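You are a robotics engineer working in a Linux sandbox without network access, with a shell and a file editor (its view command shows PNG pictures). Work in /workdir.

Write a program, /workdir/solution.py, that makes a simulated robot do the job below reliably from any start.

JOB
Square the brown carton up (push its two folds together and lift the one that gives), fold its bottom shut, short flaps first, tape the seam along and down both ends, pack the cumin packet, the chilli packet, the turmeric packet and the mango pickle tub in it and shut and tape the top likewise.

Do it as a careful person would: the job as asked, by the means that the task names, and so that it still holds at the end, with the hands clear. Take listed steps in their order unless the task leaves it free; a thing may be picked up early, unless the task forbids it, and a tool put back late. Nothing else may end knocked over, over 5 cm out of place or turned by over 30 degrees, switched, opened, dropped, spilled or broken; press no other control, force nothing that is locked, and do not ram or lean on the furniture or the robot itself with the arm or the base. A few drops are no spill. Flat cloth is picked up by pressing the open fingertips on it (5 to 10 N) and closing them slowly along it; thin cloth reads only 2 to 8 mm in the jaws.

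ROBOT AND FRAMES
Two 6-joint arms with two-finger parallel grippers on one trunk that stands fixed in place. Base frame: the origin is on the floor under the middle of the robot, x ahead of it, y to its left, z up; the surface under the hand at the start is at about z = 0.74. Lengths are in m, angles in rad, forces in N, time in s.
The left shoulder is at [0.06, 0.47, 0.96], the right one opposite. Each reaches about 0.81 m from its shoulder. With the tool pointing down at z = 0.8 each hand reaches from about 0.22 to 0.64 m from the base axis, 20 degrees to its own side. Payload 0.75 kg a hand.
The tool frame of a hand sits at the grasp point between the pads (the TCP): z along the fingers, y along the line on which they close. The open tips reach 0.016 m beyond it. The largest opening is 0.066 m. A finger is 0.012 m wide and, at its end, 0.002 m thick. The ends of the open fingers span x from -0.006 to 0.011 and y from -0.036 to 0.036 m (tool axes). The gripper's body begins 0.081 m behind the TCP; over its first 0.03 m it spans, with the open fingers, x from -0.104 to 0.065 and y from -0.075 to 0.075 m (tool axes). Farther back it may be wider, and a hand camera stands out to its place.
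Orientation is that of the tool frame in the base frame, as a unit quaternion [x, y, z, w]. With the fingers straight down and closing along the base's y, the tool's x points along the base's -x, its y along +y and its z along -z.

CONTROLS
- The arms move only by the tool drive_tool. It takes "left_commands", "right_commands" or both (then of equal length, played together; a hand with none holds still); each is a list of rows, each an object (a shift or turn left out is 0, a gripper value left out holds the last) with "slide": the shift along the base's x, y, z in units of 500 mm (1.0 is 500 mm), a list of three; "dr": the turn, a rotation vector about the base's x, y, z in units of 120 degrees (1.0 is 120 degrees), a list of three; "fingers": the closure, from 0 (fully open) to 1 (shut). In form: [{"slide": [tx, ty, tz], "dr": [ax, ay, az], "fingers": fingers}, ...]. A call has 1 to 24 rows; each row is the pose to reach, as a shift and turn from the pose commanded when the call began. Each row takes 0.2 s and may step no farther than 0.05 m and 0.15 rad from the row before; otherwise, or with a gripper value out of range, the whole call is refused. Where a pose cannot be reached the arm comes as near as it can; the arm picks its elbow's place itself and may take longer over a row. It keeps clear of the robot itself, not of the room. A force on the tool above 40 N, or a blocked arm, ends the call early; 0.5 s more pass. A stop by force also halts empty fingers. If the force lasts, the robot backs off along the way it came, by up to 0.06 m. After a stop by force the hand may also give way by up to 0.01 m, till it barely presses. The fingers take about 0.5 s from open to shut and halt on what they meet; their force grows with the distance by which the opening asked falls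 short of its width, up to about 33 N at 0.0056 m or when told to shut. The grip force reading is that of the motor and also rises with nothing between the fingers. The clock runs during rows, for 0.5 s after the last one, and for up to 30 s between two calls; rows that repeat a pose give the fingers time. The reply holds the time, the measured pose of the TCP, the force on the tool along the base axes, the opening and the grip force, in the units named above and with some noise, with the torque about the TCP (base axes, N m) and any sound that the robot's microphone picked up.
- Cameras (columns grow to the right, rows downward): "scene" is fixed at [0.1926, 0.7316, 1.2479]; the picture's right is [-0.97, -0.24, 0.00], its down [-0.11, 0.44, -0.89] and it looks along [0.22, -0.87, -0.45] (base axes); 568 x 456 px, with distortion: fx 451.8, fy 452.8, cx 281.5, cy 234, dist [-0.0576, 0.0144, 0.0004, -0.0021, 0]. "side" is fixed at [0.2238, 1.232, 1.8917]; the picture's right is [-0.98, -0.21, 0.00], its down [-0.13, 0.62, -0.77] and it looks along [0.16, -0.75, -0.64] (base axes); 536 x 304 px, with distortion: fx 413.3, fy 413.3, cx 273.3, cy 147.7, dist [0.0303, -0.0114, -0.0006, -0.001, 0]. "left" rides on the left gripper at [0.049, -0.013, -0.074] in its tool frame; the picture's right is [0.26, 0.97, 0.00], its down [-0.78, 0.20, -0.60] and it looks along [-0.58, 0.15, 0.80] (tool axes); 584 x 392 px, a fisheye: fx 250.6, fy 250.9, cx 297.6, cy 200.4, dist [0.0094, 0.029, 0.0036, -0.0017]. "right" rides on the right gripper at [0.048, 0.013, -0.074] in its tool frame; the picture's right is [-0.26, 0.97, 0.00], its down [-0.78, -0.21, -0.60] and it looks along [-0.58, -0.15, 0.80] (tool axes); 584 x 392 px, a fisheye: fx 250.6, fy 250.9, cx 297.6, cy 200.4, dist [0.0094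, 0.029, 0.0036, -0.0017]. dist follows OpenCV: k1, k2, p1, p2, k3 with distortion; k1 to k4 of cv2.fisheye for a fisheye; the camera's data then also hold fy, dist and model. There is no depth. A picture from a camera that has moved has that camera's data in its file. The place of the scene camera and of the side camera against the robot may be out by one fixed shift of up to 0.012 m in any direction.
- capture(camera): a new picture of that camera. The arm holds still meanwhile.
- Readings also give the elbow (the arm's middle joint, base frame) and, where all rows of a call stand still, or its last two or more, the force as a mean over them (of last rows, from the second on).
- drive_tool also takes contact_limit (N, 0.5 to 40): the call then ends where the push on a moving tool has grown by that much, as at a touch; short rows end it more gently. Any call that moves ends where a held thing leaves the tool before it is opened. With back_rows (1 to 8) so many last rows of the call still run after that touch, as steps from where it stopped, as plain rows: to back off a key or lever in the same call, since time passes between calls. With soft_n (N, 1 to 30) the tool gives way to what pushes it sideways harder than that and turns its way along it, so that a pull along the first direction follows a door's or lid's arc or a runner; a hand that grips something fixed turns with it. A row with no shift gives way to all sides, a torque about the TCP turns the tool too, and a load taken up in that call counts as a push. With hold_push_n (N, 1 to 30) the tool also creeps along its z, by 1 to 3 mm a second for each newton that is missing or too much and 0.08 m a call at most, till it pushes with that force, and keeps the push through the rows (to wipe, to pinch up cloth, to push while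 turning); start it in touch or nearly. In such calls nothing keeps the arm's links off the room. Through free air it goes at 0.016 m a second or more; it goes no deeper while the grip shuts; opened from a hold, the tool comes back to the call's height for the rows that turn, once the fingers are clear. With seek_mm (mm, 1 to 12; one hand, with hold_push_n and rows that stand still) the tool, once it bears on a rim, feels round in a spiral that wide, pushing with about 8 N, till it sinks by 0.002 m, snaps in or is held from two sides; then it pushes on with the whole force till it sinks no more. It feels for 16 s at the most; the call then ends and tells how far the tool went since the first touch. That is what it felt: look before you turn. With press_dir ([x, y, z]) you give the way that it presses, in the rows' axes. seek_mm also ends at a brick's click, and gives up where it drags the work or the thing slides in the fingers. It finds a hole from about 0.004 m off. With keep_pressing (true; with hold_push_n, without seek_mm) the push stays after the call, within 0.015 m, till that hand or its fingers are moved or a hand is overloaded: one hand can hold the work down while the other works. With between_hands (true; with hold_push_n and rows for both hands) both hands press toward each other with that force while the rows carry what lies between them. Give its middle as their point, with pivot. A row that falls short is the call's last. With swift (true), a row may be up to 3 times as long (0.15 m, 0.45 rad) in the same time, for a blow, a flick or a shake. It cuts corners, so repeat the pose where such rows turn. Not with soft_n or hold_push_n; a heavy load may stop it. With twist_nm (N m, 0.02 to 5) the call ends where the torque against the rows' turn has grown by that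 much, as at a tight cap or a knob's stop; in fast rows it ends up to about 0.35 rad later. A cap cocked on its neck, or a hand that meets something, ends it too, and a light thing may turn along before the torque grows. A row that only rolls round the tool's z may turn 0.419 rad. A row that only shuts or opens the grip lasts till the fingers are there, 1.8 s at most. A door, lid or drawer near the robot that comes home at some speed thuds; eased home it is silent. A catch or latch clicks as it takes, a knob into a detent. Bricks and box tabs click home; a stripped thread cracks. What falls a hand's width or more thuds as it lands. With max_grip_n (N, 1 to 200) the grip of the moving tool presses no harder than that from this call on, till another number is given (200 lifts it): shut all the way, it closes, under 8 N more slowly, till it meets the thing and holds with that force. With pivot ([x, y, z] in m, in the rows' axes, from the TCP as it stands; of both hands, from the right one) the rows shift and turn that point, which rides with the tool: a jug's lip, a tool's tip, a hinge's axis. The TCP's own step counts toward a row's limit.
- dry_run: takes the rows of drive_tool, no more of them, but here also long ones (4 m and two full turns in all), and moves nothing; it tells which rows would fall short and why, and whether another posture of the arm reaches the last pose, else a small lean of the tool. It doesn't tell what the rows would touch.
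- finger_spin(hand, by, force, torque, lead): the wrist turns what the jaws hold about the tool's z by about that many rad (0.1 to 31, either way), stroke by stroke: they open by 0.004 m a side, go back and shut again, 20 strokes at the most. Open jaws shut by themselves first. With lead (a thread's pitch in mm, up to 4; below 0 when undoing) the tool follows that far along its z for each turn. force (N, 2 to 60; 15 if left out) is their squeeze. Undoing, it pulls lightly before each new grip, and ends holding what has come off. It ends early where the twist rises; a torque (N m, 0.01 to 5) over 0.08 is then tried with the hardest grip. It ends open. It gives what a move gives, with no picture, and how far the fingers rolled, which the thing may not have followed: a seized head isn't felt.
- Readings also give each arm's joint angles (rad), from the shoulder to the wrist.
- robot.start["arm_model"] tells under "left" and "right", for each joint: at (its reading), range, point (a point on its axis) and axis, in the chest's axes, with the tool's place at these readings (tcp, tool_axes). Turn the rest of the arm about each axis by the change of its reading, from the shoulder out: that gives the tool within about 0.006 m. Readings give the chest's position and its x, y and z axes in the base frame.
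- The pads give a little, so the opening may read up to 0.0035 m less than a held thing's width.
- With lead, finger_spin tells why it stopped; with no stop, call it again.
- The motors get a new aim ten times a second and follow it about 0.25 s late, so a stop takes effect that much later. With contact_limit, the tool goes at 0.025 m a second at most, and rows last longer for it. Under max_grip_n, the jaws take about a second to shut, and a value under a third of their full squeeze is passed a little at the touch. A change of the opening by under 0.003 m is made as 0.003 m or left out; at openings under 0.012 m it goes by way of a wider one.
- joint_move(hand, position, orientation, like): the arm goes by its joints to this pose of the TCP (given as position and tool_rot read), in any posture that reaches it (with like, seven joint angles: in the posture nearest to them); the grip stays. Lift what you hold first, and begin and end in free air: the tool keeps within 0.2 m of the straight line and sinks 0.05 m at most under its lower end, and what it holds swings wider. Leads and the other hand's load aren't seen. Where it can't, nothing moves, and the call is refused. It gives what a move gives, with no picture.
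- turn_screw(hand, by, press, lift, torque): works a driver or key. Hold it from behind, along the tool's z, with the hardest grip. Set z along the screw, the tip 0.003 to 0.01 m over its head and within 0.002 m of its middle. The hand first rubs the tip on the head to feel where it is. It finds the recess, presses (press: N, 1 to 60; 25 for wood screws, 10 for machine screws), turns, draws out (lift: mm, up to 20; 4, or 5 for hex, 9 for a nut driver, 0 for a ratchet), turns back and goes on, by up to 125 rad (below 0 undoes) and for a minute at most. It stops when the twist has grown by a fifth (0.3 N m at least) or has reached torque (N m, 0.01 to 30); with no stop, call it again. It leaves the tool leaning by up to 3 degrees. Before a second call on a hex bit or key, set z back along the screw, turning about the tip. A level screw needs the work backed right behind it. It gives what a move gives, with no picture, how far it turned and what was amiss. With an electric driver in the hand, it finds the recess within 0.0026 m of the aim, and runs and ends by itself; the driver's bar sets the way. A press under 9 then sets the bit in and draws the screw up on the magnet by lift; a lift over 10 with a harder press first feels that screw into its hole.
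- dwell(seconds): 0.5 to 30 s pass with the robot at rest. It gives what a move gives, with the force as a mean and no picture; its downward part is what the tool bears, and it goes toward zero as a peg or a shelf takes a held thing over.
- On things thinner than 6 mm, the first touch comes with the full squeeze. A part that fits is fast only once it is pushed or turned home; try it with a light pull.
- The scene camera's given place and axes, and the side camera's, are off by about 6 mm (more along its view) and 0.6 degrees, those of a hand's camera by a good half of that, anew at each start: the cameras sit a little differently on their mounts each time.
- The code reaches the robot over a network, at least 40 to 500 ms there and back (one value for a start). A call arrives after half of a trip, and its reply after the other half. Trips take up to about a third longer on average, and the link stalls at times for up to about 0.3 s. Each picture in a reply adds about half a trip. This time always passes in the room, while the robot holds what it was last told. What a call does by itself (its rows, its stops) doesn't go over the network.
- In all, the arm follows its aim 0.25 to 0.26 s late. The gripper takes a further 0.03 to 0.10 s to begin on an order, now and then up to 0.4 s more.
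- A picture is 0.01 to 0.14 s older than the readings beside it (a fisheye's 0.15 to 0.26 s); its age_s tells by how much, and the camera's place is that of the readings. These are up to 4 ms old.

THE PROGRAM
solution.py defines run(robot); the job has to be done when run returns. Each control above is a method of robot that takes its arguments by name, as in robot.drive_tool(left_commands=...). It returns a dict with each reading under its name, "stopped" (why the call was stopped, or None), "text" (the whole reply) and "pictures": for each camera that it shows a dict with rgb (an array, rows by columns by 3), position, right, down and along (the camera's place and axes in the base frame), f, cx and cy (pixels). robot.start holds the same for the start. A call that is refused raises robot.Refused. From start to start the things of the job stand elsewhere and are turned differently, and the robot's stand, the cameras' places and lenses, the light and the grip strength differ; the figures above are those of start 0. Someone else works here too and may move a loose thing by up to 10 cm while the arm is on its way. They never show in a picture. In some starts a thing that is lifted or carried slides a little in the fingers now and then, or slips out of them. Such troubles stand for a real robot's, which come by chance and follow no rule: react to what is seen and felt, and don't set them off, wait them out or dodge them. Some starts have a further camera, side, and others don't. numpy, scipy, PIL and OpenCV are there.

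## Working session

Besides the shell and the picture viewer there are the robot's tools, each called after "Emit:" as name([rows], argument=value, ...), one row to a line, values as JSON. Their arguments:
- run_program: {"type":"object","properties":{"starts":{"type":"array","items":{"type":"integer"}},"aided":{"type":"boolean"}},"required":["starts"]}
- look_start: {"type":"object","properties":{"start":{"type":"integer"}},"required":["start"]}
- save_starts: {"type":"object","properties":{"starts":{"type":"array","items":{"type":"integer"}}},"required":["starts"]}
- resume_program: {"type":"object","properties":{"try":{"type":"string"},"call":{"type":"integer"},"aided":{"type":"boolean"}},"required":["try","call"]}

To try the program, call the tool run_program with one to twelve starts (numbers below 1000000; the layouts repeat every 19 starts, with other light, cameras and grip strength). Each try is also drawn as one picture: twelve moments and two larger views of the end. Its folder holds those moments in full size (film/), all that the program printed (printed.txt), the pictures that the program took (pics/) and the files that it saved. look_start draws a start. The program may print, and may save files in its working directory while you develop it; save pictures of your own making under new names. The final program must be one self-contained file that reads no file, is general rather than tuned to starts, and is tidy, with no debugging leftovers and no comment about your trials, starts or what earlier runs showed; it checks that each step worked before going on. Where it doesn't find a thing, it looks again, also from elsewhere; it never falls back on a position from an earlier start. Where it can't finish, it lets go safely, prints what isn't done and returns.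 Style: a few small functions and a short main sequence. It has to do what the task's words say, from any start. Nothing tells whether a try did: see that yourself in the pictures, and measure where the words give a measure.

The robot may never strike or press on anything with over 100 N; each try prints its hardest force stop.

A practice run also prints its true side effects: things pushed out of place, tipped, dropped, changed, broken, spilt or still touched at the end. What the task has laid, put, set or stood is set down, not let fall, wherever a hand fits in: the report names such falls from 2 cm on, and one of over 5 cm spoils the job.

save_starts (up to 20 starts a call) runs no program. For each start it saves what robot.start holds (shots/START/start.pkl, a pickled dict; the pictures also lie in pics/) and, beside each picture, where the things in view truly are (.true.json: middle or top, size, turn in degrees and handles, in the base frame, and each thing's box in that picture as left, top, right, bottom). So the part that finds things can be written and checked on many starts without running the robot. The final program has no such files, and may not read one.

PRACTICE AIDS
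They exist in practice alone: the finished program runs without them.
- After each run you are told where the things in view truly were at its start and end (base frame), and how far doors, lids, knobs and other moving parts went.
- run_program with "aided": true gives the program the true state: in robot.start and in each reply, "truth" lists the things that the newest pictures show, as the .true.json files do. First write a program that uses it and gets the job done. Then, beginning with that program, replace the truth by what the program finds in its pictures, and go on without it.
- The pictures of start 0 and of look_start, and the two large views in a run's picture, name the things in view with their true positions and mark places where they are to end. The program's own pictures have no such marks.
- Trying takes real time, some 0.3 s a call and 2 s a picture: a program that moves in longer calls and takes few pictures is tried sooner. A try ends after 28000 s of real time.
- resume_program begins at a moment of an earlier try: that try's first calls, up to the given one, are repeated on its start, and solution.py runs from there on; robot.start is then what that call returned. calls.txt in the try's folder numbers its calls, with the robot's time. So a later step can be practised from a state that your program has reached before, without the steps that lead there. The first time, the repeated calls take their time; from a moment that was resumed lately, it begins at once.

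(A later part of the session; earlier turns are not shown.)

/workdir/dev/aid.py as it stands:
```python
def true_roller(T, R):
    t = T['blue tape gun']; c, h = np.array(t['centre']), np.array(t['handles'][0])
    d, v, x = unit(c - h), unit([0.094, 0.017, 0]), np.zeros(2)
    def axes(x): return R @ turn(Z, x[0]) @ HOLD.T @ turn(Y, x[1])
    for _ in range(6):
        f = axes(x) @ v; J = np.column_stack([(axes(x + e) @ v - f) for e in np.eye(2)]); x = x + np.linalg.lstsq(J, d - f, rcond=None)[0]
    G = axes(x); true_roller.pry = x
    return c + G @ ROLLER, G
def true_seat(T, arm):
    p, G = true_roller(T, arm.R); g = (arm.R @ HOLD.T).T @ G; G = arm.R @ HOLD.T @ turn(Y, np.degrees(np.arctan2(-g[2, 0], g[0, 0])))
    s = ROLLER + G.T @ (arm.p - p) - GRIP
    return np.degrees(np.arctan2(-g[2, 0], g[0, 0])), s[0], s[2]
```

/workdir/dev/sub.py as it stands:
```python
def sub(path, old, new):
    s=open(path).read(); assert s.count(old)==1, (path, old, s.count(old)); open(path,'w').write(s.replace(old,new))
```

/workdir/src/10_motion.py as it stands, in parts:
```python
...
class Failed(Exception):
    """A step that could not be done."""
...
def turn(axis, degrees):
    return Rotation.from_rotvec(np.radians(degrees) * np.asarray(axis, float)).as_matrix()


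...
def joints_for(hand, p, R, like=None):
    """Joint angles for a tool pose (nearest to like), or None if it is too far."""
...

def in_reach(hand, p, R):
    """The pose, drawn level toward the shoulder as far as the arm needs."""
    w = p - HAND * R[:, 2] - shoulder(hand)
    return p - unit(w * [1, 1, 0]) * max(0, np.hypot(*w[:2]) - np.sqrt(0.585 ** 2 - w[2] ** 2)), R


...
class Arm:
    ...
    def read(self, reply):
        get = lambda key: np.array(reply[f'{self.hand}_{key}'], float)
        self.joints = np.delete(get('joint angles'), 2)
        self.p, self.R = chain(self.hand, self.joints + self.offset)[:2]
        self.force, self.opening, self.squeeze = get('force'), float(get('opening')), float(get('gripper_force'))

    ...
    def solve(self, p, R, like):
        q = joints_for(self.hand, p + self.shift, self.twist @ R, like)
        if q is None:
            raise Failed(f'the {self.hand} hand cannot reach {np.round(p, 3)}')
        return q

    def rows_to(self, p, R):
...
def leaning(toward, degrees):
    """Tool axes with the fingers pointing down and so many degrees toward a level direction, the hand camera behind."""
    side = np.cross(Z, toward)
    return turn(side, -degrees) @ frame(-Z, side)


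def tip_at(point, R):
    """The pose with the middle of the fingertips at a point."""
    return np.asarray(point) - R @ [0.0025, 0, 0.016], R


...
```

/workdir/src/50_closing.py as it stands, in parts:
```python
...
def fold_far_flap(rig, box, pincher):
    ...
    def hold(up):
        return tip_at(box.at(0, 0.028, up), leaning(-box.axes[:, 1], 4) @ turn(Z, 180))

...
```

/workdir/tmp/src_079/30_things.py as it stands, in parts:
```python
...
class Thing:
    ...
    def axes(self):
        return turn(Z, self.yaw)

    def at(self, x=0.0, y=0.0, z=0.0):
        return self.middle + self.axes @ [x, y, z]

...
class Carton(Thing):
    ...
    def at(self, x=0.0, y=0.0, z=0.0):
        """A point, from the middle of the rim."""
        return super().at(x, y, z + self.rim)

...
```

```bash
cd /workdir && python3 - <<'E'
exec(open('dev/sub.py').read())
sub('src/10_motion.py', '''def in_reach(hand, p, R):
''', '''def in_reach(hand, p, R, reach=0.585):
''')
sub('src/10_motion.py', "np.sqrt(0.585 ** 2 - w[2] ** 2)", "np.sqrt(reach ** 2 - w[2] ** 2)")
sub('src/10_motion.py', '''        q = joints_for(self.hand, p + self.shift, self.twist @ R, like)
        if q is None:
            raise Failed(f'the {self.hand} hand cannot reach {np.round(p, 3)}')
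        return q
''', '''        """Joint angles for a pose, or for the nearest one if it is just out of reach."""
        nearest = in_reach(self.hand, p + self.shift, self.twist @ R, 0.6)
        if not np.linalg.norm(nearest[0] - p - self.shift) < 0.03:
            raise Failed(f'the {self.hand} hand cannot reach {np.round(p, 3)}')
        return joints_for(self.hand, *nearest, like)
''')
sub('src/50_closing.py', "        return tip_at(box.at(0, 0.028, up), leaning(-box.axes[:, 1], 4) @ turn(Z, 180))",
 "        return in_reach(holder, *tip_at(box.at(0, 0.028, up), leaning(-box.axes[:, 1], 4) @ turn(Z, 180)))")
E
grep -n "solve(\|cannot reach\|except Failed\|suppress(Failed" src/*.py; ./mk.sh dev/full.py && timeout 500 python3 dev/fake.py 8 2>&1 | tail -8; ./mk.sh dev/x3.py
```

```text
src/10_motion.py:143:            q[:3] += np.linalg.solve(J @ J.T + 0.002 * np.eye(3), J @ (wanted - p))
src/10_motion.py:196:    def solve(self, p, R, like):
src/10_motion.py:200:            raise Failed(f'the {self.hand} hand cannot reach {np.round(p, 3)}')
src/10_motion.py:205:        return int(np.clip(np.ceil((np.abs(self.solve(p, R, self.q) - self.q) / JOINT_STEP).max() / 1.5), 1, 8))
src/10_motion.py:208:        self.aim, q = (p, R, push), self.solve(p, R, self.q)
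src/10_motion.py:215:        q = self.solve(p, R, self.q)
src/10_motion.py:380:    with suppress(Failed):
src/10_motion.py:384:        with suppress(Failed):
src/20_camera.py:159:            step = np.linalg.solve(certainty, weighted @ gap + prior @ (start - x))
src/60_taping.py:205:    except Failed:
src/70_packing.py:182:    except Failed:
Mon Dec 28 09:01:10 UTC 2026
===== 3 turn the carton over 381s
roll_carton #153 406s [l 10 body/table] [r 10 body/table] [ro 10 motor/handle]
===== 4 pack the goods 419s
===== 5 fold the top shut 648s
===== 6 tape the top 758s
===== 7 put the tape gun back 884s
===== END 893s
end 893.4000000000021 calls 353 pics 100
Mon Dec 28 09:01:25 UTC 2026
```

Emit:
run_program(starts=[281,282,271,275,274,262,248,256], aided=true)

```text
start 281: the program ran to its end; ended at 1019 s after 495 calls; force stops 0; side effects: none; picture: runs/080_start281/film.png
truly, at the start (base frame, m): brown carton middle [0.385, 0.07, 0.742], turned -90.0 degrees; cumin packet middle [0.559, 0.14, 0.758], turned 179.0 degrees; brown carton inside top [0.34, 0.07, 0.818], turned -90.0 degrees; chilli packet middle [0.585, 0.037, 0.758], turned -89.0 degrees; turmeric packet middle [0.606, -0.046, 0.758], turned 90.0 degrees; mango pickle tub middle [0.642, -0.193, 0.774], turned 93.0 degrees; brown carton back bottom flap middle [0.296, -0.08, 0.751], turned to 0.0 degrees (shut 90.0, open 0.0); brown carton back wall middle [0.385, -0.08, 0.751], turned to 178.0 degrees (shut 90.0, open 0.0); blue tape gun middle [0.419, -0.267, 0.769], turned 0.0 degrees; brown carton left bottom flap middle [0.3, 0.1, 0.748], turned to 0.0 degrees (shut 90.0, open 0.0); brown carton left wall middle [0.385, 0.1, 0.748], turned to 2.0 degrees (shut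 90.0, open 0.0); brown carton back top flap middle [0.474, -0.08, 0.751], turned to 0.0 degrees (shut 90.0, open 0.0); brown carton front bottom flap middle [0.296, 0.07, 0.742], turned to 0.0 degrees (shut 90.0, open 0.0); brown carton left top flap middle [0.47, 0.1, 0.748], turned to 0.0 degrees (shut 90.0, open 0.0); brown carton front top flap middle [0.474, 0.07, 0.742], turned to 0.0 degrees (shut 90.0, open 0.0)
truly, at the end (base frame, m): brown carton middle [0.366, -0.058, 0.792], turned 157.0 degrees; cumin packet middle [0.445, -0.031, 0.765], turned 166.0 degrees; brown carton inside top [0.396, 0.013, 0.748], turned 157.0 degrees; chilli packet middle [0.321, 0.012, 0.765], turned 165.0 degrees; turmeric packet middle [0.382, -0.016, 0.761], turned -23.0 degrees; mango pickle tub middle [0.41, 0.06, 0.777], turned 139.0 degrees; blue tape gun middle [0.418, -0.269, 0.769], turned 2.0 degrees; brown carton right top flap middle [0.33, 0.042, 0.839], turned to 90.0 degrees (shut 90.0, open 0.0); brown carton back top flap middle [0.406, 0.051, 0.843], turned to 90.3 degrees (shut 90.0, open 0.0); brown carton front top flap middle [0.381, -0.023, 0.843], turned to 90.2 degrees (shut 90.0, open 0.0); brown carton right wall middle [0.295, 0.055, 0.792], turned to 88.0 degrees (shut 90.0, open 0.0); brown carton back wall middle [0.421, 0.086, 0.792], turned to 92.0 degrees (shut 90.0, open 0.0); brown carton left top flap middle [0.456, -0.013, 0.839], turned to 90.0 degrees (shut 90.0, open 0.0); brown carton right bottom flap middle [0.33, 0.042, 0.745], turned to 89.7 degrees (shut 90.0, open 0.0); duster middle [0.483, -0.534, 0.76], its own corners [[0.441, -0.571, 0.744], [0.397, -0.514, 0.756], [0.572, -0.511, 0.744], [0.546, -0.57, 0.745]], 24%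 lying open; brown carton back bottom flap middle [0.406, 0.051, 0.742], turned to 90.0 degrees (shut 90.0, open 0.0)
truly, parts that move: brown carton back bottom flap turns from 90 (shut) to 0 (open) degrees: 0 at the start, -0.9 to 90.3 on the way, 90 at the end; brown carton back wall turns from 90 (shut) to 0 (open) degrees: 178 at the start, 45 to 178 on the way, 92 at the end; brown carton left bottom flap turns from 90 (shut) to 0 (open) degrees: 0 at the start, 0 to 131 on the way, 89.7 at the end; brown carton left wall turns from 90 (shut) to 0 (open) degrees: 2 at the start, 2 to 135 on the way, 88 at the end; brown carton back top flap turns from 90 (shut) to 0 (open) degrees: 0 at the start, -1.1 to 90.3 on the way, 90.3 at the end; brown carton front bottom flap turns from 90 (shut) to 0 (open) degrees: 0 at the start, -1.8 to 90.3 on the way, 90 at the end; brown carton left top flap turns from 90 (shut) to 0 (open) degrees: 0 at the start, -0.7 to 132.5 on the way, 90 at the end; brown carton front top flap turns from 90 (shut) to 0 (open) degrees: 0 at the start, -2.1 to 90.3 on the way, 90.2 at the end

start 282: the program ran to its end; ended at 998 s after 530 calls; force stops 0; side effects: none; picture: runs/080_start282/film.png
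truly, at the start (base frame, m): brown carton middle [0.39, 0.09, 0.742], turned -90.0 degrees; cumin packet middle [0.644, 0.117, 0.758], turned 78.0 degrees; brown carton inside top [0.345, 0.09, 0.818], turned -90.0 degrees; chilli packet middle [0.585, 0.037, 0.758], turned -89.0 degrees; turmeric packet middle [0.606, -0.037, 0.758], turned 98.0 degrees; mango pickle tub middle [0.651, -0.18, 0.774], turned 16.0 degrees; brown carton back bottom flap middle [0.302, -0.06, 0.751], turned to 0.0 degrees (shut 90.0, open 0.0); brown carton back wall middle [0.391, -0.06, 0.751], turned to 178.0 degrees (shut 90.0, open 0.0); brown carton left bottom flap middle [0.304, 0.12, 0.748], turned to 0.0 degrees (shut 90.0, open 0.0); brown carton left wall middle [0.389, 0.12, 0.748], turned to 2.0 degrees (shut 90.0, open 0.0); blue tape gun middle [0.43, -0.256, 0.769], turned -7.0 degrees; brown carton front bottom flap middle [0.301, 0.09, 0.742], turned to 0.0 degrees (shut 90.0, open 0.0); brown carton back top flap middle [0.479, -0.059, 0.751], turned to 0.0 degrees (shut 90.0, open 0.0); brown carton left top flap middle [0.474, 0.121, 0.748], turned to 0.0 degrees (shut 90.0, open 0.0); brown carton front top flap middle [0.478, 0.091, 0.742], turned to 0.0 degrees (shut 90.0, open 0.0)
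truly, at the end (base frame, m): brown carton middle [0.371, -0.059, 0.792], turned 158.0 degrees; cumin packet middle [0.435, -0.036, 0.765], turned -22.0 degrees; brown carton inside top [0.4, 0.012, 0.748], turned 158.0 degrees; chilli packet middle [0.314, 0.013, 0.765], turned 160.0 degrees; turmeric packet middle [0.377, -0.014, 0.763], turned -22.0 degrees; mango pickle tub middle [0.419, 0.056, 0.777], turned 61.0 degrees; blue tape gun middle [0.428, -0.257, 0.769], turned -10.0 degrees; brown carton right top flap middle [0.335, 0.039, 0.839], turned to 90.0 degrees (shut 90.0, open 0.0); brown carton back top flap middle [0.411, 0.049, 0.843], turned to 90.3 degrees (shut 90.0, open 0.0); brown carton front top flap middle [0.385, -0.024, 0.843], turned to 90.3 degrees (shut 90.0, open 0.0); brown carton right wall middle [0.299, 0.053, 0.792], turned to 88.4 degrees (shut 90.0, open 0.0); brown carton back wall middle [0.426, 0.084, 0.792], turned to 91.6 degrees (shut 90.0, open 0.0); brown carton left top flap middle [0.461, -0.015, 0.839], turned to 90.0 degrees (shut 90.0, open 0.0); brown carton back bottom flap middle [0.411, 0.049, 0.742], turned to 90.0 degrees (shut 90.0, open 0.0); duster middle [0.483, -0.534, 0.76], its own corners [[0.441, -0.571, 0.744], [0.397, -0.514, 0.756], [0.572, -0.511, 0.744], [0.546, -0.57, 0.745]], 24% lying open; brown carton front bottom flap middle [0.385, -0.024, 0.742], turned to 90.0 degrees (shut 90.0, open 0.0)
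truly, parts that move: brown carton back bottom flap turns from 90 (shut) to 0 (open) degrees: 0 at the start, -1.2 to 90.3 on the way, 90 at the end; brown carton back wall turns from 90 (shut) to 0 (open) degrees: 178 at the start, 45 to 178 on the way, 91.6 at the end; brown carton left bottom flap turns from 90 (shut) to 0 (open) degrees: 0 at the start, 0 to 131.6 on the way, 89.7 at the end; brown carton left wall turns from 90 (shut) to 0 (open) degrees: 2 at the start, 2 to 135 on the way, 88.4 at the end; brown carton front bottom flap turns from 90 (shut) to 0 (open) degrees: 0 at the start, -0.9 to 90.3 on the way, 90 at the end; brown carton back top flap turns from 90 (shut) to 0 (open) degrees: 0 at the start, -0.7 to 90.3 on the way, 90.3 at the end; brown carton left top flap turns from 90 (shut) to 0 (open) degrees: 0 at the start, 0 to 128.1 on the way, 90 at the end; brown carton front top flap turns from 90 (shut) to 0 (open) degrees: 0 at the start, -1.2 to 90.3 on the way, 90.3 at the end
pack the mango pickle tub: the mango pickle tub is not where it was

start 271: the program ran to its end; ended at 896 s after 503 calls; force stops 0; side effects: none; picture: runs/080_start271/film.png
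truly, at the start (base frame, m): brown carton middle [0.346, 0.079, 0.742], turned -76.0 degrees; cumin packet middle [0.599, 0.145, 0.758], turned -59.0 degrees; brown carton inside top [0.302, 0.068, 0.818], turned -76.0 degrees; chilli packet middle [0.58, 0.056, 0.758], turned -83.0 degrees; turmeric packet middle [0.586, -0.029, 0.758], turned -115.0 degrees; mango pickle tub middle [0.603, -0.152, 0.774], turned -28.0 degrees; brown carton back bottom flap middle [0.295, -0.088, 0.751], turned to 0.0 degrees (shut 90.0, open 0.0); brown carton back wall middle [0.382, -0.067, 0.751], turned to 178.0 degrees (shut 90.0, open 0.0); brown carton right bottom flap middle [0.306, -0.116, 0.744], turned to -0.0 degrees (shut 90.0, open 0.0); brown carton right wall middle [0.389, -0.096, 0.744], turned to 2.0 degrees (shut 90.0, open 0.0); brown carton left wall middle [0.338, 0.108, 0.748], turned to 2.0 degrees (shut 90.0, open 0.0); brown carton back top flap middle [0.468, -0.045, 0.751], turned to 0.0 degrees (shut 90.0, open 0.0); brown carton right top flap middle [0.471, -0.076, 0.744], turned to -0.0 degrees (shut 90.0, open 0.0); brown carton left bottom flap middle [0.256, 0.088, 0.748], turned to 0.0 degrees (shut 90.0, open 0.0); brown carton left top flap middle [0.421, 0.128, 0.748], turned to 0.0 degrees (shut 90.0, open 0.0); brown carton front bottom flap middle [0.259, 0.057, 0.742], turned to 0.0 degrees (shut 90.0, open 0.0)
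truly, at the end (base frame, m): brown carton middle [0.348, -0.063, 0.792], turned 156.0 degrees; cumin packet middle [0.442, -0.051, 0.765], turned 156.0 degrees; brown carton inside top [0.38, 0.007, 0.748], turned 156.0 degrees; chilli packet middle [0.313, 0.002, 0.765], turned 156.0 degrees; turmeric packet middle [0.371, -0.025, 0.763], turned 155.0 degrees; mango pickle tub middle [0.398, 0.047, 0.777], turned 5.0 degrees; blue tape gun middle [0.403, -0.278, 0.769], turned 4.0 degrees; brown carton right top flap middle [0.317, 0.035, 0.839], turned to 90.0 degrees (shut 90.0, open 0.0); brown carton back top flap middle [0.394, 0.043, 0.843], turned to 90.3 degrees (shut 90.0, open 0.0); brown carton front top flap middle [0.364, -0.029, 0.843], turned to 90.3 degrees (shut 90.0, open 0.0); brown carton right wall middle [0.282, 0.051, 0.792], turned to 89.3 degrees (shut 90.0, open 0.0); brown carton back wall middle [0.41, 0.077, 0.792], turned to 90.7 degrees (shut 90.0, open 0.0); brown carton left top flap middle [0.442, -0.021, 0.839], turned to 90.0 degrees (shut 90.0, open 0.0); brown carton right bottom flap middle [0.317, 0.035, 0.745], turned to 89.7 degrees (shut 90.0, open 0.0); brown carton left wall middle [0.477, -0.037, 0.792], turned to 89.3 degrees (shut 90.0, open 0.0); brown carton back bottom flap middle [0.394, 0.043, 0.742], turned to 90.0 degrees (shut 90.0, open 0.0)
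truly, parts that move: brown carton back bottom flap turns from 90 (shut) to 0 (open) degrees: 0 at the start, -1.2 to 90.3 on the way, 90 at the end; brown carton back wall turns from 90 (shut) to 0 (open) degrees: 178 at the start, 45 to 178 on the way, 90.7 at the end; brown carton right bottom flap turns from 90 (shut) to 0 (open) degrees: -0 at the start, -0 to 132.7 on the way, 89.7 at the end; brown carton right wall turns from 90 (shut) to 0 (open) degrees: 2 at the start, 2 to 135 on the way, 89.3 at the end; brown carton left wall turns from 90 (shut) to 0 (open) degrees: 2 at the start, 2 to 135 on the way, 89.3 at the end; brown carton back top flap turns from 90 (shut) to 0 (open) degrees: 0 at the start, -0.5 to 90.3 on the way, 90.3 at the end; brown carton right top flap turns from 90 (shut) to 0 (open) degrees: -0 at the start, -0 to 130.8 on the way, 90 at the end; brown carton left bottom flap turns from 90 (shut) to 0 (open) degrees: 0 at the start, 0 to 130.6 on the way, 89.7 at the end

start 275: the program ran to its end; ended at 1120 s after 494 calls; force stops 0; side effects: none; picture: runs/080_start275/film.png
truly, at the start (base frame, m): brown carton middle [0.358, 0.088, 0.742], turned -85.0 degrees; cumin packet middle [0.652, 0.127, 0.758], turned -105.0 degrees; brown carton inside top [0.313, 0.084, 0.818], turned -85.0 degrees; chilli packet middle [0.534, 0.051, 0.758], turned -10.0 degrees; turmeric packet middle [0.632, -0.064, 0.758], turned -106.0 degrees; mango pickle tub middle [0.654, -0.153, 0.774], turned -9.0 degrees; brown carton back wall middle [0.372, -0.061, 0.751], turned to 178.0 degrees (shut 90.0, open 0.0); brown carton back top flap middle [0.46, -0.053, 0.751], turned to 0.0 degrees (shut 90.0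, open 0.0); blue tape gun middle [0.413, -0.257, 0.769], turned -1.0 degrees; brown carton back bottom flap middle [0.283, -0.069, 0.751], turned to 0.0 degrees (shut 90.0, open 0.0); brown carton left wall middle [0.355, 0.118, 0.748], turned to 2.0 degrees (shut 90.0, open 0.0); brown carton left top flap middle [0.44, 0.126, 0.748], turned to 0.0 degrees (shut 90.0, open 0.0); brown carton left bottom flap middle [0.27, 0.111, 0.748], turned to 0.0 degrees (shut 90.0, open 0.0); brown carton front top flap middle [0.446, 0.097, 0.742], turned to 0.0 degrees (shut 90.0, open 0.0); brown carton front bottom flap middle [0.269, 0.08, 0.742], turned to 0.0 degrees (shut 90.0, open 0.0)
truly, at the end (base frame, m): brown carton middle [0.366, -0.064, 0.792], turned 156.0 degrees; cumin packet middle [0.441, -0.044, 0.765], turned 147.0 degrees; brown carton inside top [0.397, 0.006, 0.748], turned 156.0 degrees; chilli packet middle [0.32, 0.009, 0.765], turned -14.0 degrees; turmeric packet middle [0.38, -0.022, 0.761], turned 156.0 degrees; mango pickle tub middle [0.411, 0.053, 0.777], turned 28.0 degrees; blue tape gun middle [0.415, -0.26, 0.769], turned 2.0 degrees; brown carton right top flap middle [0.332, 0.037, 0.839], turned to 90.0 degrees (shut 90.0, open 0.0); brown carton back top flap middle [0.407, 0.044, 0.843], turned to 90.3 degrees (shut 90.0, open 0.0); brown carton front top flap middle [0.381, -0.029, 0.843], turned to 90.2 degrees (shut 90.0, open 0.0); brown carton right wall middle [0.296, 0.051, 0.792], turned to 87.4 degrees (shut 90.0, open 0.0); brown carton back wall middle [0.422, 0.079, 0.792], turned to 92.6 degrees (shut 90.0, open 0.0); brown carton left top flap middle [0.456, -0.022, 0.839], turned to 90.0 degrees (shut 90.0, open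 0.0); brown carton back bottom flap middle [0.407, 0.044, 0.742], turned to 90.0 degrees (shut 90.0, open 0.0); duster middle [0.483, -0.534, 0.76], its own corners [[0.441, -0.571, 0.744], [0.397, -0.514, 0.756], [0.572, -0.511, 0.744], [0.546, -0.57, 0.745]], 24% lying open; brown carton left wall middle [0.492, -0.036, 0.792], turned to 87.4 degrees (shut 90.0, open 0.0)
truly, parts that move: brown carton back wall turns from 90 (shut) to 0 (open) degrees: 178 at the start, 45 to 178 on the way, 92.6 at the end; brown carton back top flap turns from 90 (shut) to 0 (open) degrees: 0 at the start, -0.8 to 90.3 on the way, 90.3 at the end; brown carton back bottom flap turns from 90 (shut) to 0 (open) degrees: 0 at the start, -0.8 to 90.3 on the way, 90 at the end; brown carton left wall turns from 90 (shut) to 0 (open) degrees: 2 at the start, 2 to 135 on the way, 87.4 at the end; brown carton left top flap turns from 90 (shut) to 0 (open) degrees: 0 at the start, -1.4 to 128.5 on the way, 90 at the end; brown carton left bottom flap turns from 90 (shut) to 0 (open) degrees: 0 at the start, 0 to 129.2 on the way, 89.7 at the end; brown carton front top flap turns from 90 (shut) to 0 (open) degrees: 0 at the start, -1.8 to 90.3 on the way, 90.2 at the end; brown carton front bottom flap turns from 90 (shut) to 0 (open) degrees: 0 at the start, -1.8 to 90.3 on the way, 90 at the end

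start 274: the program ran to its end; ended at 960 s after 494 calls; force stops 0; side effects: none; picture: runs/080_start274/film.png
truly, at the start (base frame, m): brown carton middle [0.385, 0.02, 0.742], turned -90.0 degrees; cumin packet middle [0.585, 0.07, 0.758], turned -87.0 degrees; brown carton inside top [0.34, 0.02, 0.818], turned -90.0 degrees; chilli packet middle [0.585, -0.013, 0.758], turned -89.0 degrees; turmeric packet middle [0.585, -0.097, 0.758], turned -93.0 degrees; mango pickle tub middle [0.654, -0.184, 0.774], turned 30.0 degrees; brown carton back bottom flap middle [0.296, -0.13, 0.751], turned to 0.0 degrees (shut 90.0, open 0.0); brown carton left bottom flap middle [0.3, 0.05, 0.748], turned to 0.0 degrees (shut 90.0, open 0.0); brown carton right bottom flap middle [0.3, -0.16, 0.744], turned to -0.0 degrees (shut 90.0, open 0.0); brown carton back wall middle [0.385, -0.13, 0.751], turned to 178.0 degrees (shut 90.0, open 0.0); brown carton right wall middle [0.385, -0.16, 0.744], turned to 2.0 degrees (shut 90.0, open 0.0); brown carton front bottom flap middle [0.296, 0.02, 0.742], turned to 0.0 degrees (shut 90.0, open 0.0); brown carton left wall middle [0.385, 0.05, 0.748], turned to 2.0 degrees (shut 90.0, open 0.0); blue tape gun middle [0.419, -0.317, 0.769], turned 0.0 degrees; brown carton back top flap middle [0.474, -0.13, 0.751], turned to 0.0 degrees (shut 90.0, open 0.0); brown carton left top flap middle [0.47, 0.05, 0.748], turned to 0.0 degrees (shut 90.0, open 0.0)
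truly, at the end (base frame, m): brown carton middle [0.358, -0.06, 0.792], turned 155.0 degrees; cumin packet middle [0.449, -0.049, 0.765], turned 156.0 degrees; brown carton inside top [0.39, 0.009, 0.748], turned 155.0 degrees; chilli packet middle [0.328, 0.003, 0.765], turned 157.0 degrees; turmeric packet middle [0.391, -0.021, 0.764], turned 147.0 degrees; mango pickle tub middle [0.403, 0.054, 0.777], turned 73.0 degrees; blue tape gun middle [0.419, -0.323, 0.769], turned -3.0 degrees; brown carton right top flap middle [0.326, 0.04, 0.839], turned to 90.0 degrees (shut 90.0, open 0.0); brown carton back top flap middle [0.402, 0.046, 0.843], turned to 90.3 degrees (shut 90.0, open 0.0); brown carton front top flap middle [0.374, -0.026, 0.843], turned to 90.3 degrees (shut 90.0, open 0.0); brown carton right wall middle [0.291, 0.055, 0.792], turned to 88.3 degrees (shut 90.0, open 0.0); brown carton back wall middle [0.418, 0.081, 0.792], turned to 91.7 degrees (shut 90.0, open 0.0); brown carton left top flap middle [0.45, -0.019, 0.839], turned to 90.0 degrees (shut 90.0, open 0.0); brown carton right bottom flap middle [0.326, 0.04, 0.745], turned to 89.7 degrees (shut 90.0, open 0.0); brown carton back bottom flap middle [0.402, 0.046, 0.742], turned to 90.0 degrees (shut 90.0, open 0.0); brown carton left wall middle [0.485, -0.034, 0.792], turned to 88.3 degrees (shut 90.0, open 0.0)
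truly, parts that move: brown carton back bottom flap turns from 90 (shut) to 0 (open) degrees: 0 at the start, -0.9 to 90.3 on the way, 90 at the end; brown carton left bottom flap turns from 90 (shut) to 0 (open) degrees: 0 at the start, 0 to 131.2 on the way, 89.7 at the end; brown carton right bottom flap turns from 90 (shut) to 0 (open) degrees: -0 at the start, -0 to 132.5 on the way, 89.7 at the end; brown carton back wall turns from 90 (shut) to 0 (open) degrees: 178 at the start, 45 to 178 on the way, 91.7 at the end; brown carton right wall turns from 90 (shut) to 0 (open) degrees: 2 at the start, 2 to 135 on the way, 88.3 at the end; brown carton front bottom flap turns from 90 (shut) to 0 (open) degrees: 0 at the start, -0.8 to 90.3 on the way, 90 at the end; brown carton left wall turns from 90 (shut) to 0 (open) degrees: 2 at the start, 2 to 135 on the way, 88.3 at the end; brown carton back top flap turns from 90 (shut) to 0 (open) degrees: 0 at the start, -5.1 to 90.3 on the way, 90.3 at the end
pack the chilli packet: the chilli packet is not where it was

start 262: the program ran to its end; ended at 1573 s after 791 calls; force stops 1, the hardest at 48 N; side effects: none; picture: runs/080_start262/film.png
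truly, at the start (base frame, m): brown carton middle [0.385, 0.07, 0.742], turned -90.0 degrees; cumin packet middle [0.559, 0.14, 0.758], turned 179.0 degrees; brown carton inside top [0.34, 0.07, 0.818], turned -90.0 degrees; chilli packet middle [0.585, 0.037, 0.758], turned -89.0 degrees; turmeric packet middle [0.606, -0.046, 0.758], turned 90.0 degrees; mango pickle tub middle [0.642, -0.193, 0.774], turned 93.0 degrees; brown carton back wall middle [0.385, -0.08, 0.751], turned to 178.0 degrees (shut 90.0, open 0.0); brown carton back bottom flap middle [0.296, -0.08, 0.751], turned to 0.0 degrees (shut 90.0, open 0.0); brown carton left bottom flap middle [0.3, 0.1, 0.748], turned to 0.0 degrees (shut 90.0, open 0.0); brown carton left wall middle [0.385, 0.1, 0.748], turned to 2.0 degrees (shut 90.0, open 0.0); brown carton front bottom flap middle [0.296, 0.07, 0.742], turned to 0.0 degrees (shut 90.0, open 0.0); brown carton back top flap middle [0.474, -0.08, 0.751], turned to 0.0 degrees (shut 90.0, open 0.0); brown carton right top flap middle [0.47, -0.11, 0.744], turned to -0.0 degrees (shut 90.0, open 0.0); blue tape gun middle [0.419, -0.267, 0.769], turned 0.0 degrees; brown carton left top flap middle [0.47, 0.1, 0.748], turned to 0.0 degrees (shut 90.0, open 0.0); brown carton front top flap middle [0.474, 0.07, 0.742], turned to 0.0 degrees (shut 90.0, open 0.0)
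truly, at the end (base frame, m): brown carton middle [0.365, -0.058, 0.792], turned 158.0 degrees; cumin packet middle [0.429, -0.03, 0.765], turned 160.0 degrees; brown carton inside top [0.394, 0.013, 0.748], turned 158.0 degrees; chilli packet middle [0.308, 0.013, 0.765], turned 159.0 degrees; turmeric packet middle [0.371, -0.011, 0.763], turned -22.0 degrees; mango pickle tub middle [0.413, 0.058, 0.777], turned 139.0 degrees; brown carton right top flap middle [0.33, 0.04, 0.839], turned to 90.0 degrees (shut 90.0, open 0.0); brown carton front top flap middle [0.38, -0.022, 0.843], turned to 90.3 degrees (shut 90.0, open 0.0); brown carton back top flap middle [0.407, 0.05, 0.843], turned to 90.3 degrees (shut 90.0, open 0.0); brown carton right wall middle [0.294, 0.054, 0.792], turned to 89.4 degrees (shut 90.0, open 0.0); brown carton left top flap middle [0.457, -0.012, 0.839], turned to 90.0 degrees (shut 90.0, open 0.0); brown carton back wall middle [0.421, 0.085, 0.792], turned to 90.6 degrees (shut 90.0, open 0.0); brown carton left wall middle [0.493, -0.026, 0.792], turned to 89.4 degrees (shut 90.0, open 0.0); brown carton back bottom flap middle [0.407, 0.05, 0.742], turned to 90.0 degrees (shut 90.0, open 0.0); blue tape gun middle [0.419, -0.271, 0.769], turned -2.0 degrees; brown carton left bottom flap middle [0.457, -0.012, 0.745], turned to 89.7 degrees (shut 90.0, open 0.0)
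truly, parts that move: brown carton back wall turns from 90 (shut) to 0 (open) degrees: 178 at the start, 45 to 178 on the way, 90.6 at the end; brown carton back bottom flap turns from 90 (shut) to 0 (open) degrees: 0 at the start, -1.2 to 90.3 on the way, 90 at the end; brown carton left bottom flap turns from 90 (shut) to 0 (open) degrees: 0 at the start, 0 to 132.8 on the way, 89.7 at the end; brown carton left wall turns from 90 (shut) to 0 (open) degrees: 2 at the start, 2 to 135 on the way, 89.4 at the end; brown carton front bottom flap turns from 90 (shut) to 0 (open) degrees: 0 at the start, -0.8 to 90.3 on the way, 90 at the end; brown carton back top flap turns from 90 (shut) to 0 (open) degrees: 0 at the start, -0.8 to 90.3 on the way, 90.3 at the end; brown carton right top flap turns from 90 (shut) to 0 (open) degrees: -0 at the start, -0 to 130.2 on the way, 90 at the end; brown carton left top flap turns from 90 (shut) to 0 (open) degrees: 0 at the start, 0 to 132.8 on the way, 90 at the end
tape the seam: stopped in row 1 (right hand): the force on the tool passed its limit at 48 N (the readings are from after the stop); the commanded pose is now the measured one
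Failed('could not tape the seam')

start 248: the program ran to its end; ended at 920 s after 533 calls; force stops 0; side effects: none; picture: runs/080_start248/film.png
truly, at the start (base frame, m): brown carton middle [0.385, 0.07, 0.742], turned -90.0 degrees; cumin packet middle [0.585, 0.12, 0.758], turned -87.0 degrees; brown carton inside top [0.34, 0.07, 0.818], turned -90.0 degrees; chilli packet middle [0.585, 0.037, 0.758], turned -89.0 degrees; turmeric packet middle [0.585, -0.047, 0.758], turned -93.0 degrees; mango pickle tub middle [0.578, -0.144, 0.774], turned -76.0 degrees; brown carton back wall middle [0.385, -0.08, 0.751], turned to 178.0 degrees (shut 90.0, open 0.0); brown carton back bottom flap middle [0.296, -0.08, 0.751], turned to 0.0 degrees (shut 90.0, open 0.0); brown carton back top flap middle [0.474, -0.08, 0.751], turned to 0.0 degrees (shut 90.0, open 0.0); blue tape gun middle [0.419, -0.267, 0.769], turned 0.0 degrees; brown carton front bottom flap middle [0.296, 0.07, 0.742], turned to 0.0 degrees (shut 90.0, open 0.0); brown carton left bottom flap middle [0.3, 0.1, 0.748], turned to 0.0 degrees (shut 90.0, open 0.0); brown carton left wall middle [0.385, 0.1, 0.748], turned to 2.0 degrees (shut 90.0, open 0.0); brown carton front top flap middle [0.474, 0.07, 0.742], turned to 0.0 degrees (shut 90.0, open 0.0); brown carton left top flap middle [0.47, 0.1, 0.748], turned to 0.0 degrees (shut 90.0, open 0.0)
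truly, at the end (base frame, m): brown carton middle [0.363, -0.063, 0.792], turned 156.0 degrees; cumin packet middle [0.447, -0.045, 0.765], turned 147.0 degrees; brown carton inside top [0.394, 0.008, 0.748], turned 156.0 degrees; chilli packet middle [0.322, 0.006, 0.765], turned 162.0 degrees; turmeric packet middle [0.384, -0.02, 0.778], turned 156.0 degrees; mango pickle tub middle [0.41, 0.049, 0.777], turned -40.0 degrees; blue tape gun middle [0.429, -0.263, 0.769], turned 0.0 degrees; brown carton right top flap middle [0.328, 0.038, 0.839], turned to 90.0 degrees (shut 90.0, open 0.0); brown carton back top flap middle [0.403, 0.046, 0.843], turned to 90.3 degrees (shut 90.0, open 0.0); brown carton front top flap middle [0.378, -0.028, 0.843], turned to 90.2 degrees (shut 90.0, open 0.0); brown carton right wall middle [0.293, 0.052, 0.792], turned to 87.5 degrees (shut 90.0, open 0.0); brown carton back wall middle [0.419, 0.081, 0.792], turned to 92.5 degrees (shut 90.0, open 0.0); brown carton left top flap middle [0.453, -0.02, 0.839], turned to 90.0 degrees (shut 90.0, open 0.0); brown carton back bottom flap middle [0.403, 0.046, 0.742], turned to 90.0 degrees (shut 90.0, open 0.0); brown carton left wall middle [0.489, -0.034, 0.792], turned to 87.5 degrees (shut 90.0, open 0.0); brown carton front bottom flap middle [0.378, -0.028, 0.742], turned to 90.0 degrees (shut 90.0, open 0.0)
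truly, parts that move: brown carton back wall turns from 90 (shut) to 0 (open) degrees: 178 at the start, 45 to 178 on the way, 92.5 at the end; brown carton back bottom flap turns from 90 (shut) to 0 (open) degrees: 0 at the start, -1.3 to 90.3 on the way, 90 at the end; brown carton back top flap turns from 90 (shut) to 0 (open) degrees: 0 at the start, -1 to 90.3 on the way, 90.3 at the end; brown carton front bottom flap turns from 90 (shut) to 0 (open) degrees: 0 at the start, -1.2 to 90.3 on the way, 90 at the end; brown carton left bottom flap turns from 90 (shut) to 0 (open) degrees: 0 at the start, 0 to 129.6 on the way, 89.7 at the end; brown carton left wall turns from 90 (shut) to 0 (open) degrees: 2 at the start, 2 to 135 on the way, 87.5 at the end; brown carton front top flap turns from 90 (shut) to 0 (open) degrees: 0 at the start, -2.1 to 90.3 on the way, 90.2 at the end; brown carton left top flap turns from 90 (shut) to 0 (open) degrees: 0 at the start, 0 to 130.2 on the way, 90 at the end
pack the cumin packet: a finger came down on the cumin packet

start 256: the program ran to its end; ended at 912 s after 508 calls; force stops 0; side effects: none; picture: runs/080_start256/film.png
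truly, at the start (base frame, m): brown carton middle [0.358, 0.088, 0.742], turned -85.0 degrees; cumin packet middle [0.652, 0.127, 0.758], turned -105.0 degrees; brown carton inside top [0.313, 0.084, 0.818], turned -85.0 degrees; chilli packet middle [0.534, 0.051, 0.758], turned -10.0 degrees; turmeric packet middle [0.632, -0.064, 0.758], turned -106.0 degrees; mango pickle tub middle [0.654, -0.153, 0.774], turned -9.0 degrees; brown carton left wall middle [0.355, 0.118, 0.748], turned to 2.0 degrees (shut 90.0, open 0.0); brown carton left bottom flap middle [0.27, 0.111, 0.748], turned to 0.0 degrees (shut 90.0, open 0.0); brown carton back bottom flap middle [0.283, -0.069, 0.751], turned to 0.0 degrees (shut 90.0, open 0.0); brown carton back wall middle [0.372, -0.061, 0.751], turned to 178.0 degrees (shut 90.0, open 0.0); brown carton front bottom flap middle [0.269, 0.08, 0.742], turned to 0.0 degrees (shut 90.0, open 0.0); brown carton right bottom flap middle [0.29, -0.099, 0.744], turned to -0.0 degrees (shut 90.0, open 0.0); brown carton right wall middle [0.374, -0.091, 0.744], turned to 2.0 degrees (shut 90.0, open 0.0); brown carton left top flap middle [0.44, 0.126, 0.748], turned to 0.0 degrees (shut 90.0, open 0.0); brown carton front top flap middle [0.446, 0.097, 0.742], turned to 0.0 degrees (shut 90.0, open 0.0); brown carton back top flap middle [0.46, -0.053, 0.751], turned to 0.0 degrees (shut 90.0, open 0.0)
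truly, at the end (base frame, m): brown carton middle [0.365, -0.066, 0.792], turned 157.0 degrees; cumin packet middle [0.427, -0.04, 0.765], turned 160.0 degrees; brown carton inside top [0.394, 0.005, 0.748], turned 157.0 degrees; chilli packet middle [0.308, 0.007, 0.765], turned -21.0 degrees; turmeric packet middle [0.37, -0.02, 0.763], turned 158.0 degrees; mango pickle tub middle [0.405, 0.046, 0.777], turned 20.0 degrees; blue tape gun middle [0.423, -0.257, 0.769], turned 0.0 degrees; brown carton right top flap middle [0.33, 0.033, 0.839], turned to 90.0 degrees (shut 90.0, open 0.0); brown carton back top flap middle [0.406, 0.042, 0.843], turned to 90.3 degrees (shut 90.0, open 0.0); brown carton front top flap middle [0.38, -0.031, 0.843], turned to 90.3 degrees (shut 90.0, open 0.0); brown carton back wall middle [0.421, 0.077, 0.792], turned to 91.5 degrees (shut 90.0, open 0.0); brown carton right wall middle [0.294, 0.047, 0.792], turned to 88.5 degrees (shut 90.0, open 0.0); brown carton left top flap middle [0.456, -0.021, 0.839], turned to 90.0 degrees (shut 90.0, open 0.0); brown carton right bottom flap middle [0.33, 0.033, 0.745], turned to 89.7 degrees (shut 90.0, open 0.0); brown carton back bottom flap middle [0.406, 0.042, 0.742], turned to 90.0 degrees (shut 90.0, open 0.0); duster middle [0.483, -0.534, 0.76], its own corners [[0.441, -0.571, 0.744], [0.397, -0.514, 0.756], [0.572, -0.511, 0.744], [0.546, -0.57, 0.745]], 24% lying open
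truly, parts that move: brown carton left wall turns from 90 (shut) to 0 (open) degrees: 2 at the start, 2 to 135 on the way, 88.5 at the end; brown carton left bottom flap turns from 90 (shut) to 0 (open) degrees: 0 at the start, 0 to 130.6 on the way, 89.7 at the end; brown carton back bottom flap turns from 90 (shut) to 0 (open) degrees: 0 at the start, -1.6 to 90.3 on the way, 90 at the end; brown carton back wall turns from 90 (shut) to 0 (open) degrees: 178 at the start, 45 to 178 on the way, 91.5 at the end; brown carton front bottom flap turns from 90 (shut) to 0 (open) degrees: 0 at the start, -1 to 90.3 on the way, 90 at the end; brown carton right bottom flap turns from 90 (shut) to 0 (open) degrees: -0 at the start, -0 to 132.9 on the way, 89.7 at the end; brown carton right wall turns from 90 (shut) to 0 (open) degrees: 2 at the start, 2 to 135 on the way, 88.5 at the end; brown carton left top flap turns from 90 (shut) to 0 (open) degrees: 0 at the start, 0 to 128.5 on the way, 90 at the end
```

```bash
cd /workdir; python3 dev/tp6.py 080; grep -h "=====\|tape_\|SIGHT\|is_taped\|are_taped\|cut_tape" runs/080_start262/note.txt | cut -c1-150 | sed 's/a rip of tape/R/g' | head -120
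```

```text
248 168 G21 hang 21.9 o+0.0 r-5 t-8 | o+0.0 r-17 t-23 | o+0.5 r-16 t-27 | o+2.4 r2 t-30
248 506 G21 hang 21.9 o+0.0 r-7 t-10 | o+0.0 r-17 t-20 | o+0.2 r-14 t-23 | o+2.1 r4 t-27
256 168 G21 hang 21.8 o+0.0 r-8 t-10 | o+0.0 r-18 t-21 | o+0.5 r-16 t-22 | o+2.1 r1 t-25
256 481 G20 hang 21.8 o+0.0 r-4 t-4 | o+0.0 r-13 t-15 | o+0.7 r-15 t-22 | o+2.3 r0 t-26
262 172 G23 hang 21.9 o+0.1 r-4 t-4 | o+0.0 r-18 t-17 | o+1.1 r-17 t-30 | o+2.2 r-11 t-32
262 226 G22 hang 21.9 o+0.0 r-4 t-1 | o+0.0 r-18 t-19 | o+1.5 r-14 t-33 | o+1.7 r-11 t-34
262 279 G22 hang 21.9 o-0.2 r-5 t-4 | o+0.0 r-18 t-18 | o+1.3 r-19 t-36 | o+1.9 r-13 t-38
262 332 G22 hang 21.9 o+0.1 r-5 t-4 | o+0.0 r-17 t-19 | o+1.3 r-18 t-37 | o+1.9 r-14 t-38
262 630 G23 hang 21.9 o+0.0 r-5 t-5 | o-0.1 r-17 t-18 | o+1.1 r-15 t-30 | o+1.8 r-10 t-32
262 720 G22 hang 21.9 o+0.0 r-6 t-5 | o+0.0 r-15 t-16 | o+0.7 r-19 t-31 | o+2.3 r-7 t-34
262 773 G22 hang 21.9 o+0.0 r-5 t-4 | o+0.0 r-16 t-14 | o+0.8 r-15 t-22 | o+2.5 r-6 t-32
271 168 G29 hang 21.8 o+0.0 r-9 t-7 | o+0.0 r-18 t-17 | o+0.0 r-24 t-25 | o+0.2 r-28 t-31
271 475 G29 hang 21.8 o+0.0 r-7 t-6 | o+0.0 r-16 t-17 | o+0.2 r-25 t-28 | o+0.5 r-28 t-35
274 168 G30 hang 21.8 o+0.0 r-8 t-6 | o+0.0 r-20 t-19 | o+0.0 r-25 t-25 | o+0.3 r-28 t-33
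274 466 G30 hang 21.8 o+0.0 r-7 t-5 | o+0.0 r-18 t-16 | o+0.0 r-25 t-27 | o+0.3 r-29 t-32
275 168 G30 hang 21.7 o+0.3 r-8 t-10 | o+0.0 r-18 t-20 | o+0.3 r-24 t-28 | o+0.6 r-28 t-38
275 466 G29 hang 21.7 o+0.0 r-7 t-7 | o+0.0 r-16 t-17 | o+0.3 r-27 t-34 | o+0.6 r-29 t-37
281 169 G21 hang 22.0 o-0.2 r-5 t-3 | o+0.0 r-21 t-20 | o+0.5 r-14 t-21 | o+2.5 r1 t-25
281 467 G21 hang 22.0 o+0.0 r-7 t-5 | o+0.0 r-16 t-14 | o+0.5 r-14 t-24 | o+2.5 r0 t-27
282 172 G22 hang 22.0 o+0.0 r-10 t-9 | o+0.0 r-21 t-21 | o+0.0 r-18 t-22 | o+1.8 r-2 t-24
282 503 G22 hang 22.0 o-0.3 r-7 t-8 | o+0.0 r-19 t-20 | o+0.3 r-19 t-24 | o+1.8 r-3 t-24
#0 ===== 0 square the carton up 0s
#91 ===== 1 fold the bottom shut 146s
#137 ===== 2 tape the bottom 259s
#155 SIGHT 0.97 seen [1,3,0] true [3,-1,1] roller err [-4,0,6]
#158 tape_far_wall  rip, rip 
#163 SIGHT 0.92 seen [7,-2,1] true [9,-7,-2] roller err [-4,0,2]
#164 tape_far_edge  rip, rip 
#165 SIGHT 0.84 seen [5,0,-1] true [7,-4,-1] roller err [-4,0,4]
#170 tape_along  rip, rip, rip rip, rip 
#173 tape_near_wall  snap, rip 
#174 tape_near_wall  rip 
#175 cut_tape  snap 
#180 SIGHT 0.88 seen [10,-4,0] true [10,-9,-3] roller err [-5,0,0]
#209 SIGHT 0.94 seen [0,1,-1] true [1,-1,-1] roller err [-2,0,5]
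#212 tape_far_wall  rip, rip 
#217 SIGHT 0.87 seen [3,-2,-2] true [5,-6,-6] roller err [-4,0,4]
#218 tape_far_edge  rip, rip 
#219 SIGHT 0.84 seen [-1,1,-1] true [2,-4,-5] roller err [-6,0,5]
#224 tape_along  rip, rip, rip rip, rip 
#227 tape_near_wall  snap, rip 
#228 tape_near_wall  rip 
#229 cut_tape  snap 
#234 SIGHT 0.76 seen [7,-4,-4] true [8,-6,-4] roller err [-2,0,5]
#263 SIGHT 0.9 seen [0,1,-2] true [2,-1,-1] roller err [-2,0,6]
#266 tape_far_wall  rip, rip 
#270 SIGHT 0.92 seen [3,-2,-3] true [5,-4,-5] roller err [-2,0,5]
#271 tape_far_edge  rip, rip 
#272 SIGHT 0.84 seen [0,1,-2] true [2,-3,-4] roller err [-4,0,5]
#277 tape_along  rip, rip, rip rip, rip 
#280 tape_near_wall  snap, rip 
#281 tape_near_wall  rip 
#282 cut_tape  snap 
#287 SIGHT 0.75 seen [6,-4,-2] true [8,-7,-5] roller err [-3,0,4]
#315 SIGHT 0.95 seen [-1,0,-2] true [1,-3,-1] roller err [-3,0,7]
#318 tape_far_wall  rip, rip 
#323 SIGHT 0.93 seen [3,-4,-3] true [4,-7,-5] roller err [-3,0,3]
#324 tape_far_edge  rip, rip 
#325 SIGHT 0.86 seen [0,-2,-2] true [3,-5,-4] roller err [-4,0,6]
#330 tape_along  rip, rip, rip rip 
#331 tape_near_wall  rip 
#333 tape_near_wall  rip 
#334 tape_near_wall  rip 
#335 cut_tape  snap 
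#340 SIGHT 0.78 seen [7,-9,-3] true [8,-13,-6] roller err [-4,0,1]
#353 seam_is_taped True
#356 ends_are_taped True
#356 ===== 3 turn the carton over 729s
#373 seam_is_taped False
#373 ===== 4 pack the goods 766s
#549 ===== 5 fold the top shut 1038s
#595 ===== 6 tape the top 1150s
#613 SIGHT 1.0 seen [-1,0,-2] true [1,-3,1] roller err [-3,0,8]
#616 tape_far_wall  rip, rip 
#621 SIGHT 0.9 seen [4,-6,-4] true [5,-9,-4] roller err [-3,0,4]
#622 tape_far_edge  rip, rip 
#623 SIGHT 0.79 seen [2,-3,-3] true [3,-8,-4] roller err [-5,0,5]
#628 tape_along  rip, rip, rip rip, rip 
#631 tape_near_wall  snap, rip 
#632 tape_near_wall  rip 
#633 cut_tape  snap, rip, snap 
#638 SIGHT 0.92 seen [7,-8,-4] true [8,-11,-4] roller err [-3,0,5]
#666 SIGHT 0.98 seen [-10,-8,3] true [-12,-10,16] roller err [-2,0,5]
#673 SIGHT 0.23 seen [-7,-9,-1] true [-10,-64,17] roller err [-55,0,3]
#704 SIGHT 1.0 seen [0,1,-2] true [2,-1,0] roller err [-2,0,8]
#707 tape_far_wall  rip, rip 
#711 SIGHT 0.87 seen [3,-4,-3] true [5,-7,-5] roller err [-4,0,6]
#712 tape_far_edge  rip, rip 
#713 SIGHT 0.78 seen [1,0,-3] true [3,-3,-3] roller err [-4,0,7]
#718 tape_along  rip, rip, rip, rip rip 
#721 tape_near_wall  snap, rip 
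#722 tape_near_wall  rip 
#723 cut_tape  snap, rip, snap 
#728 SIGHT 0.94 seen [5,-7,-6] true [5,-11,-7] roller err [-3,0,0]
#756 SIGHT 1.0 seen [1,3,-1] true [2,1,2] roller err [-3,0,8]
#759 tape_far_wall  rip, rip 
#764 SIGHT 0.91 seen [5,-3,-1] true [7,-7,-2] roller err [-4,0,6]
#765 tape_far_edge  rip 
#766 SIGHT 0.83 seen [3,0,-3] true [4,-4,-1] roller err [-4,0,4]
#771 tape_along  snap, rip, rip, rip rip 
#774 tape_near_wall  rip 
#775 tape_near_wall  rip, rip 
#776 cut_tape  snap, rip, snap 
#781 SIGHT 0.9 seen [9,-9,-3] true [9,-13,-3] roller err [-4,0,2]
#791 EXC Failed('could not tape the seam') ['steps', 'tape_top', 'tape', 'ensure']
```

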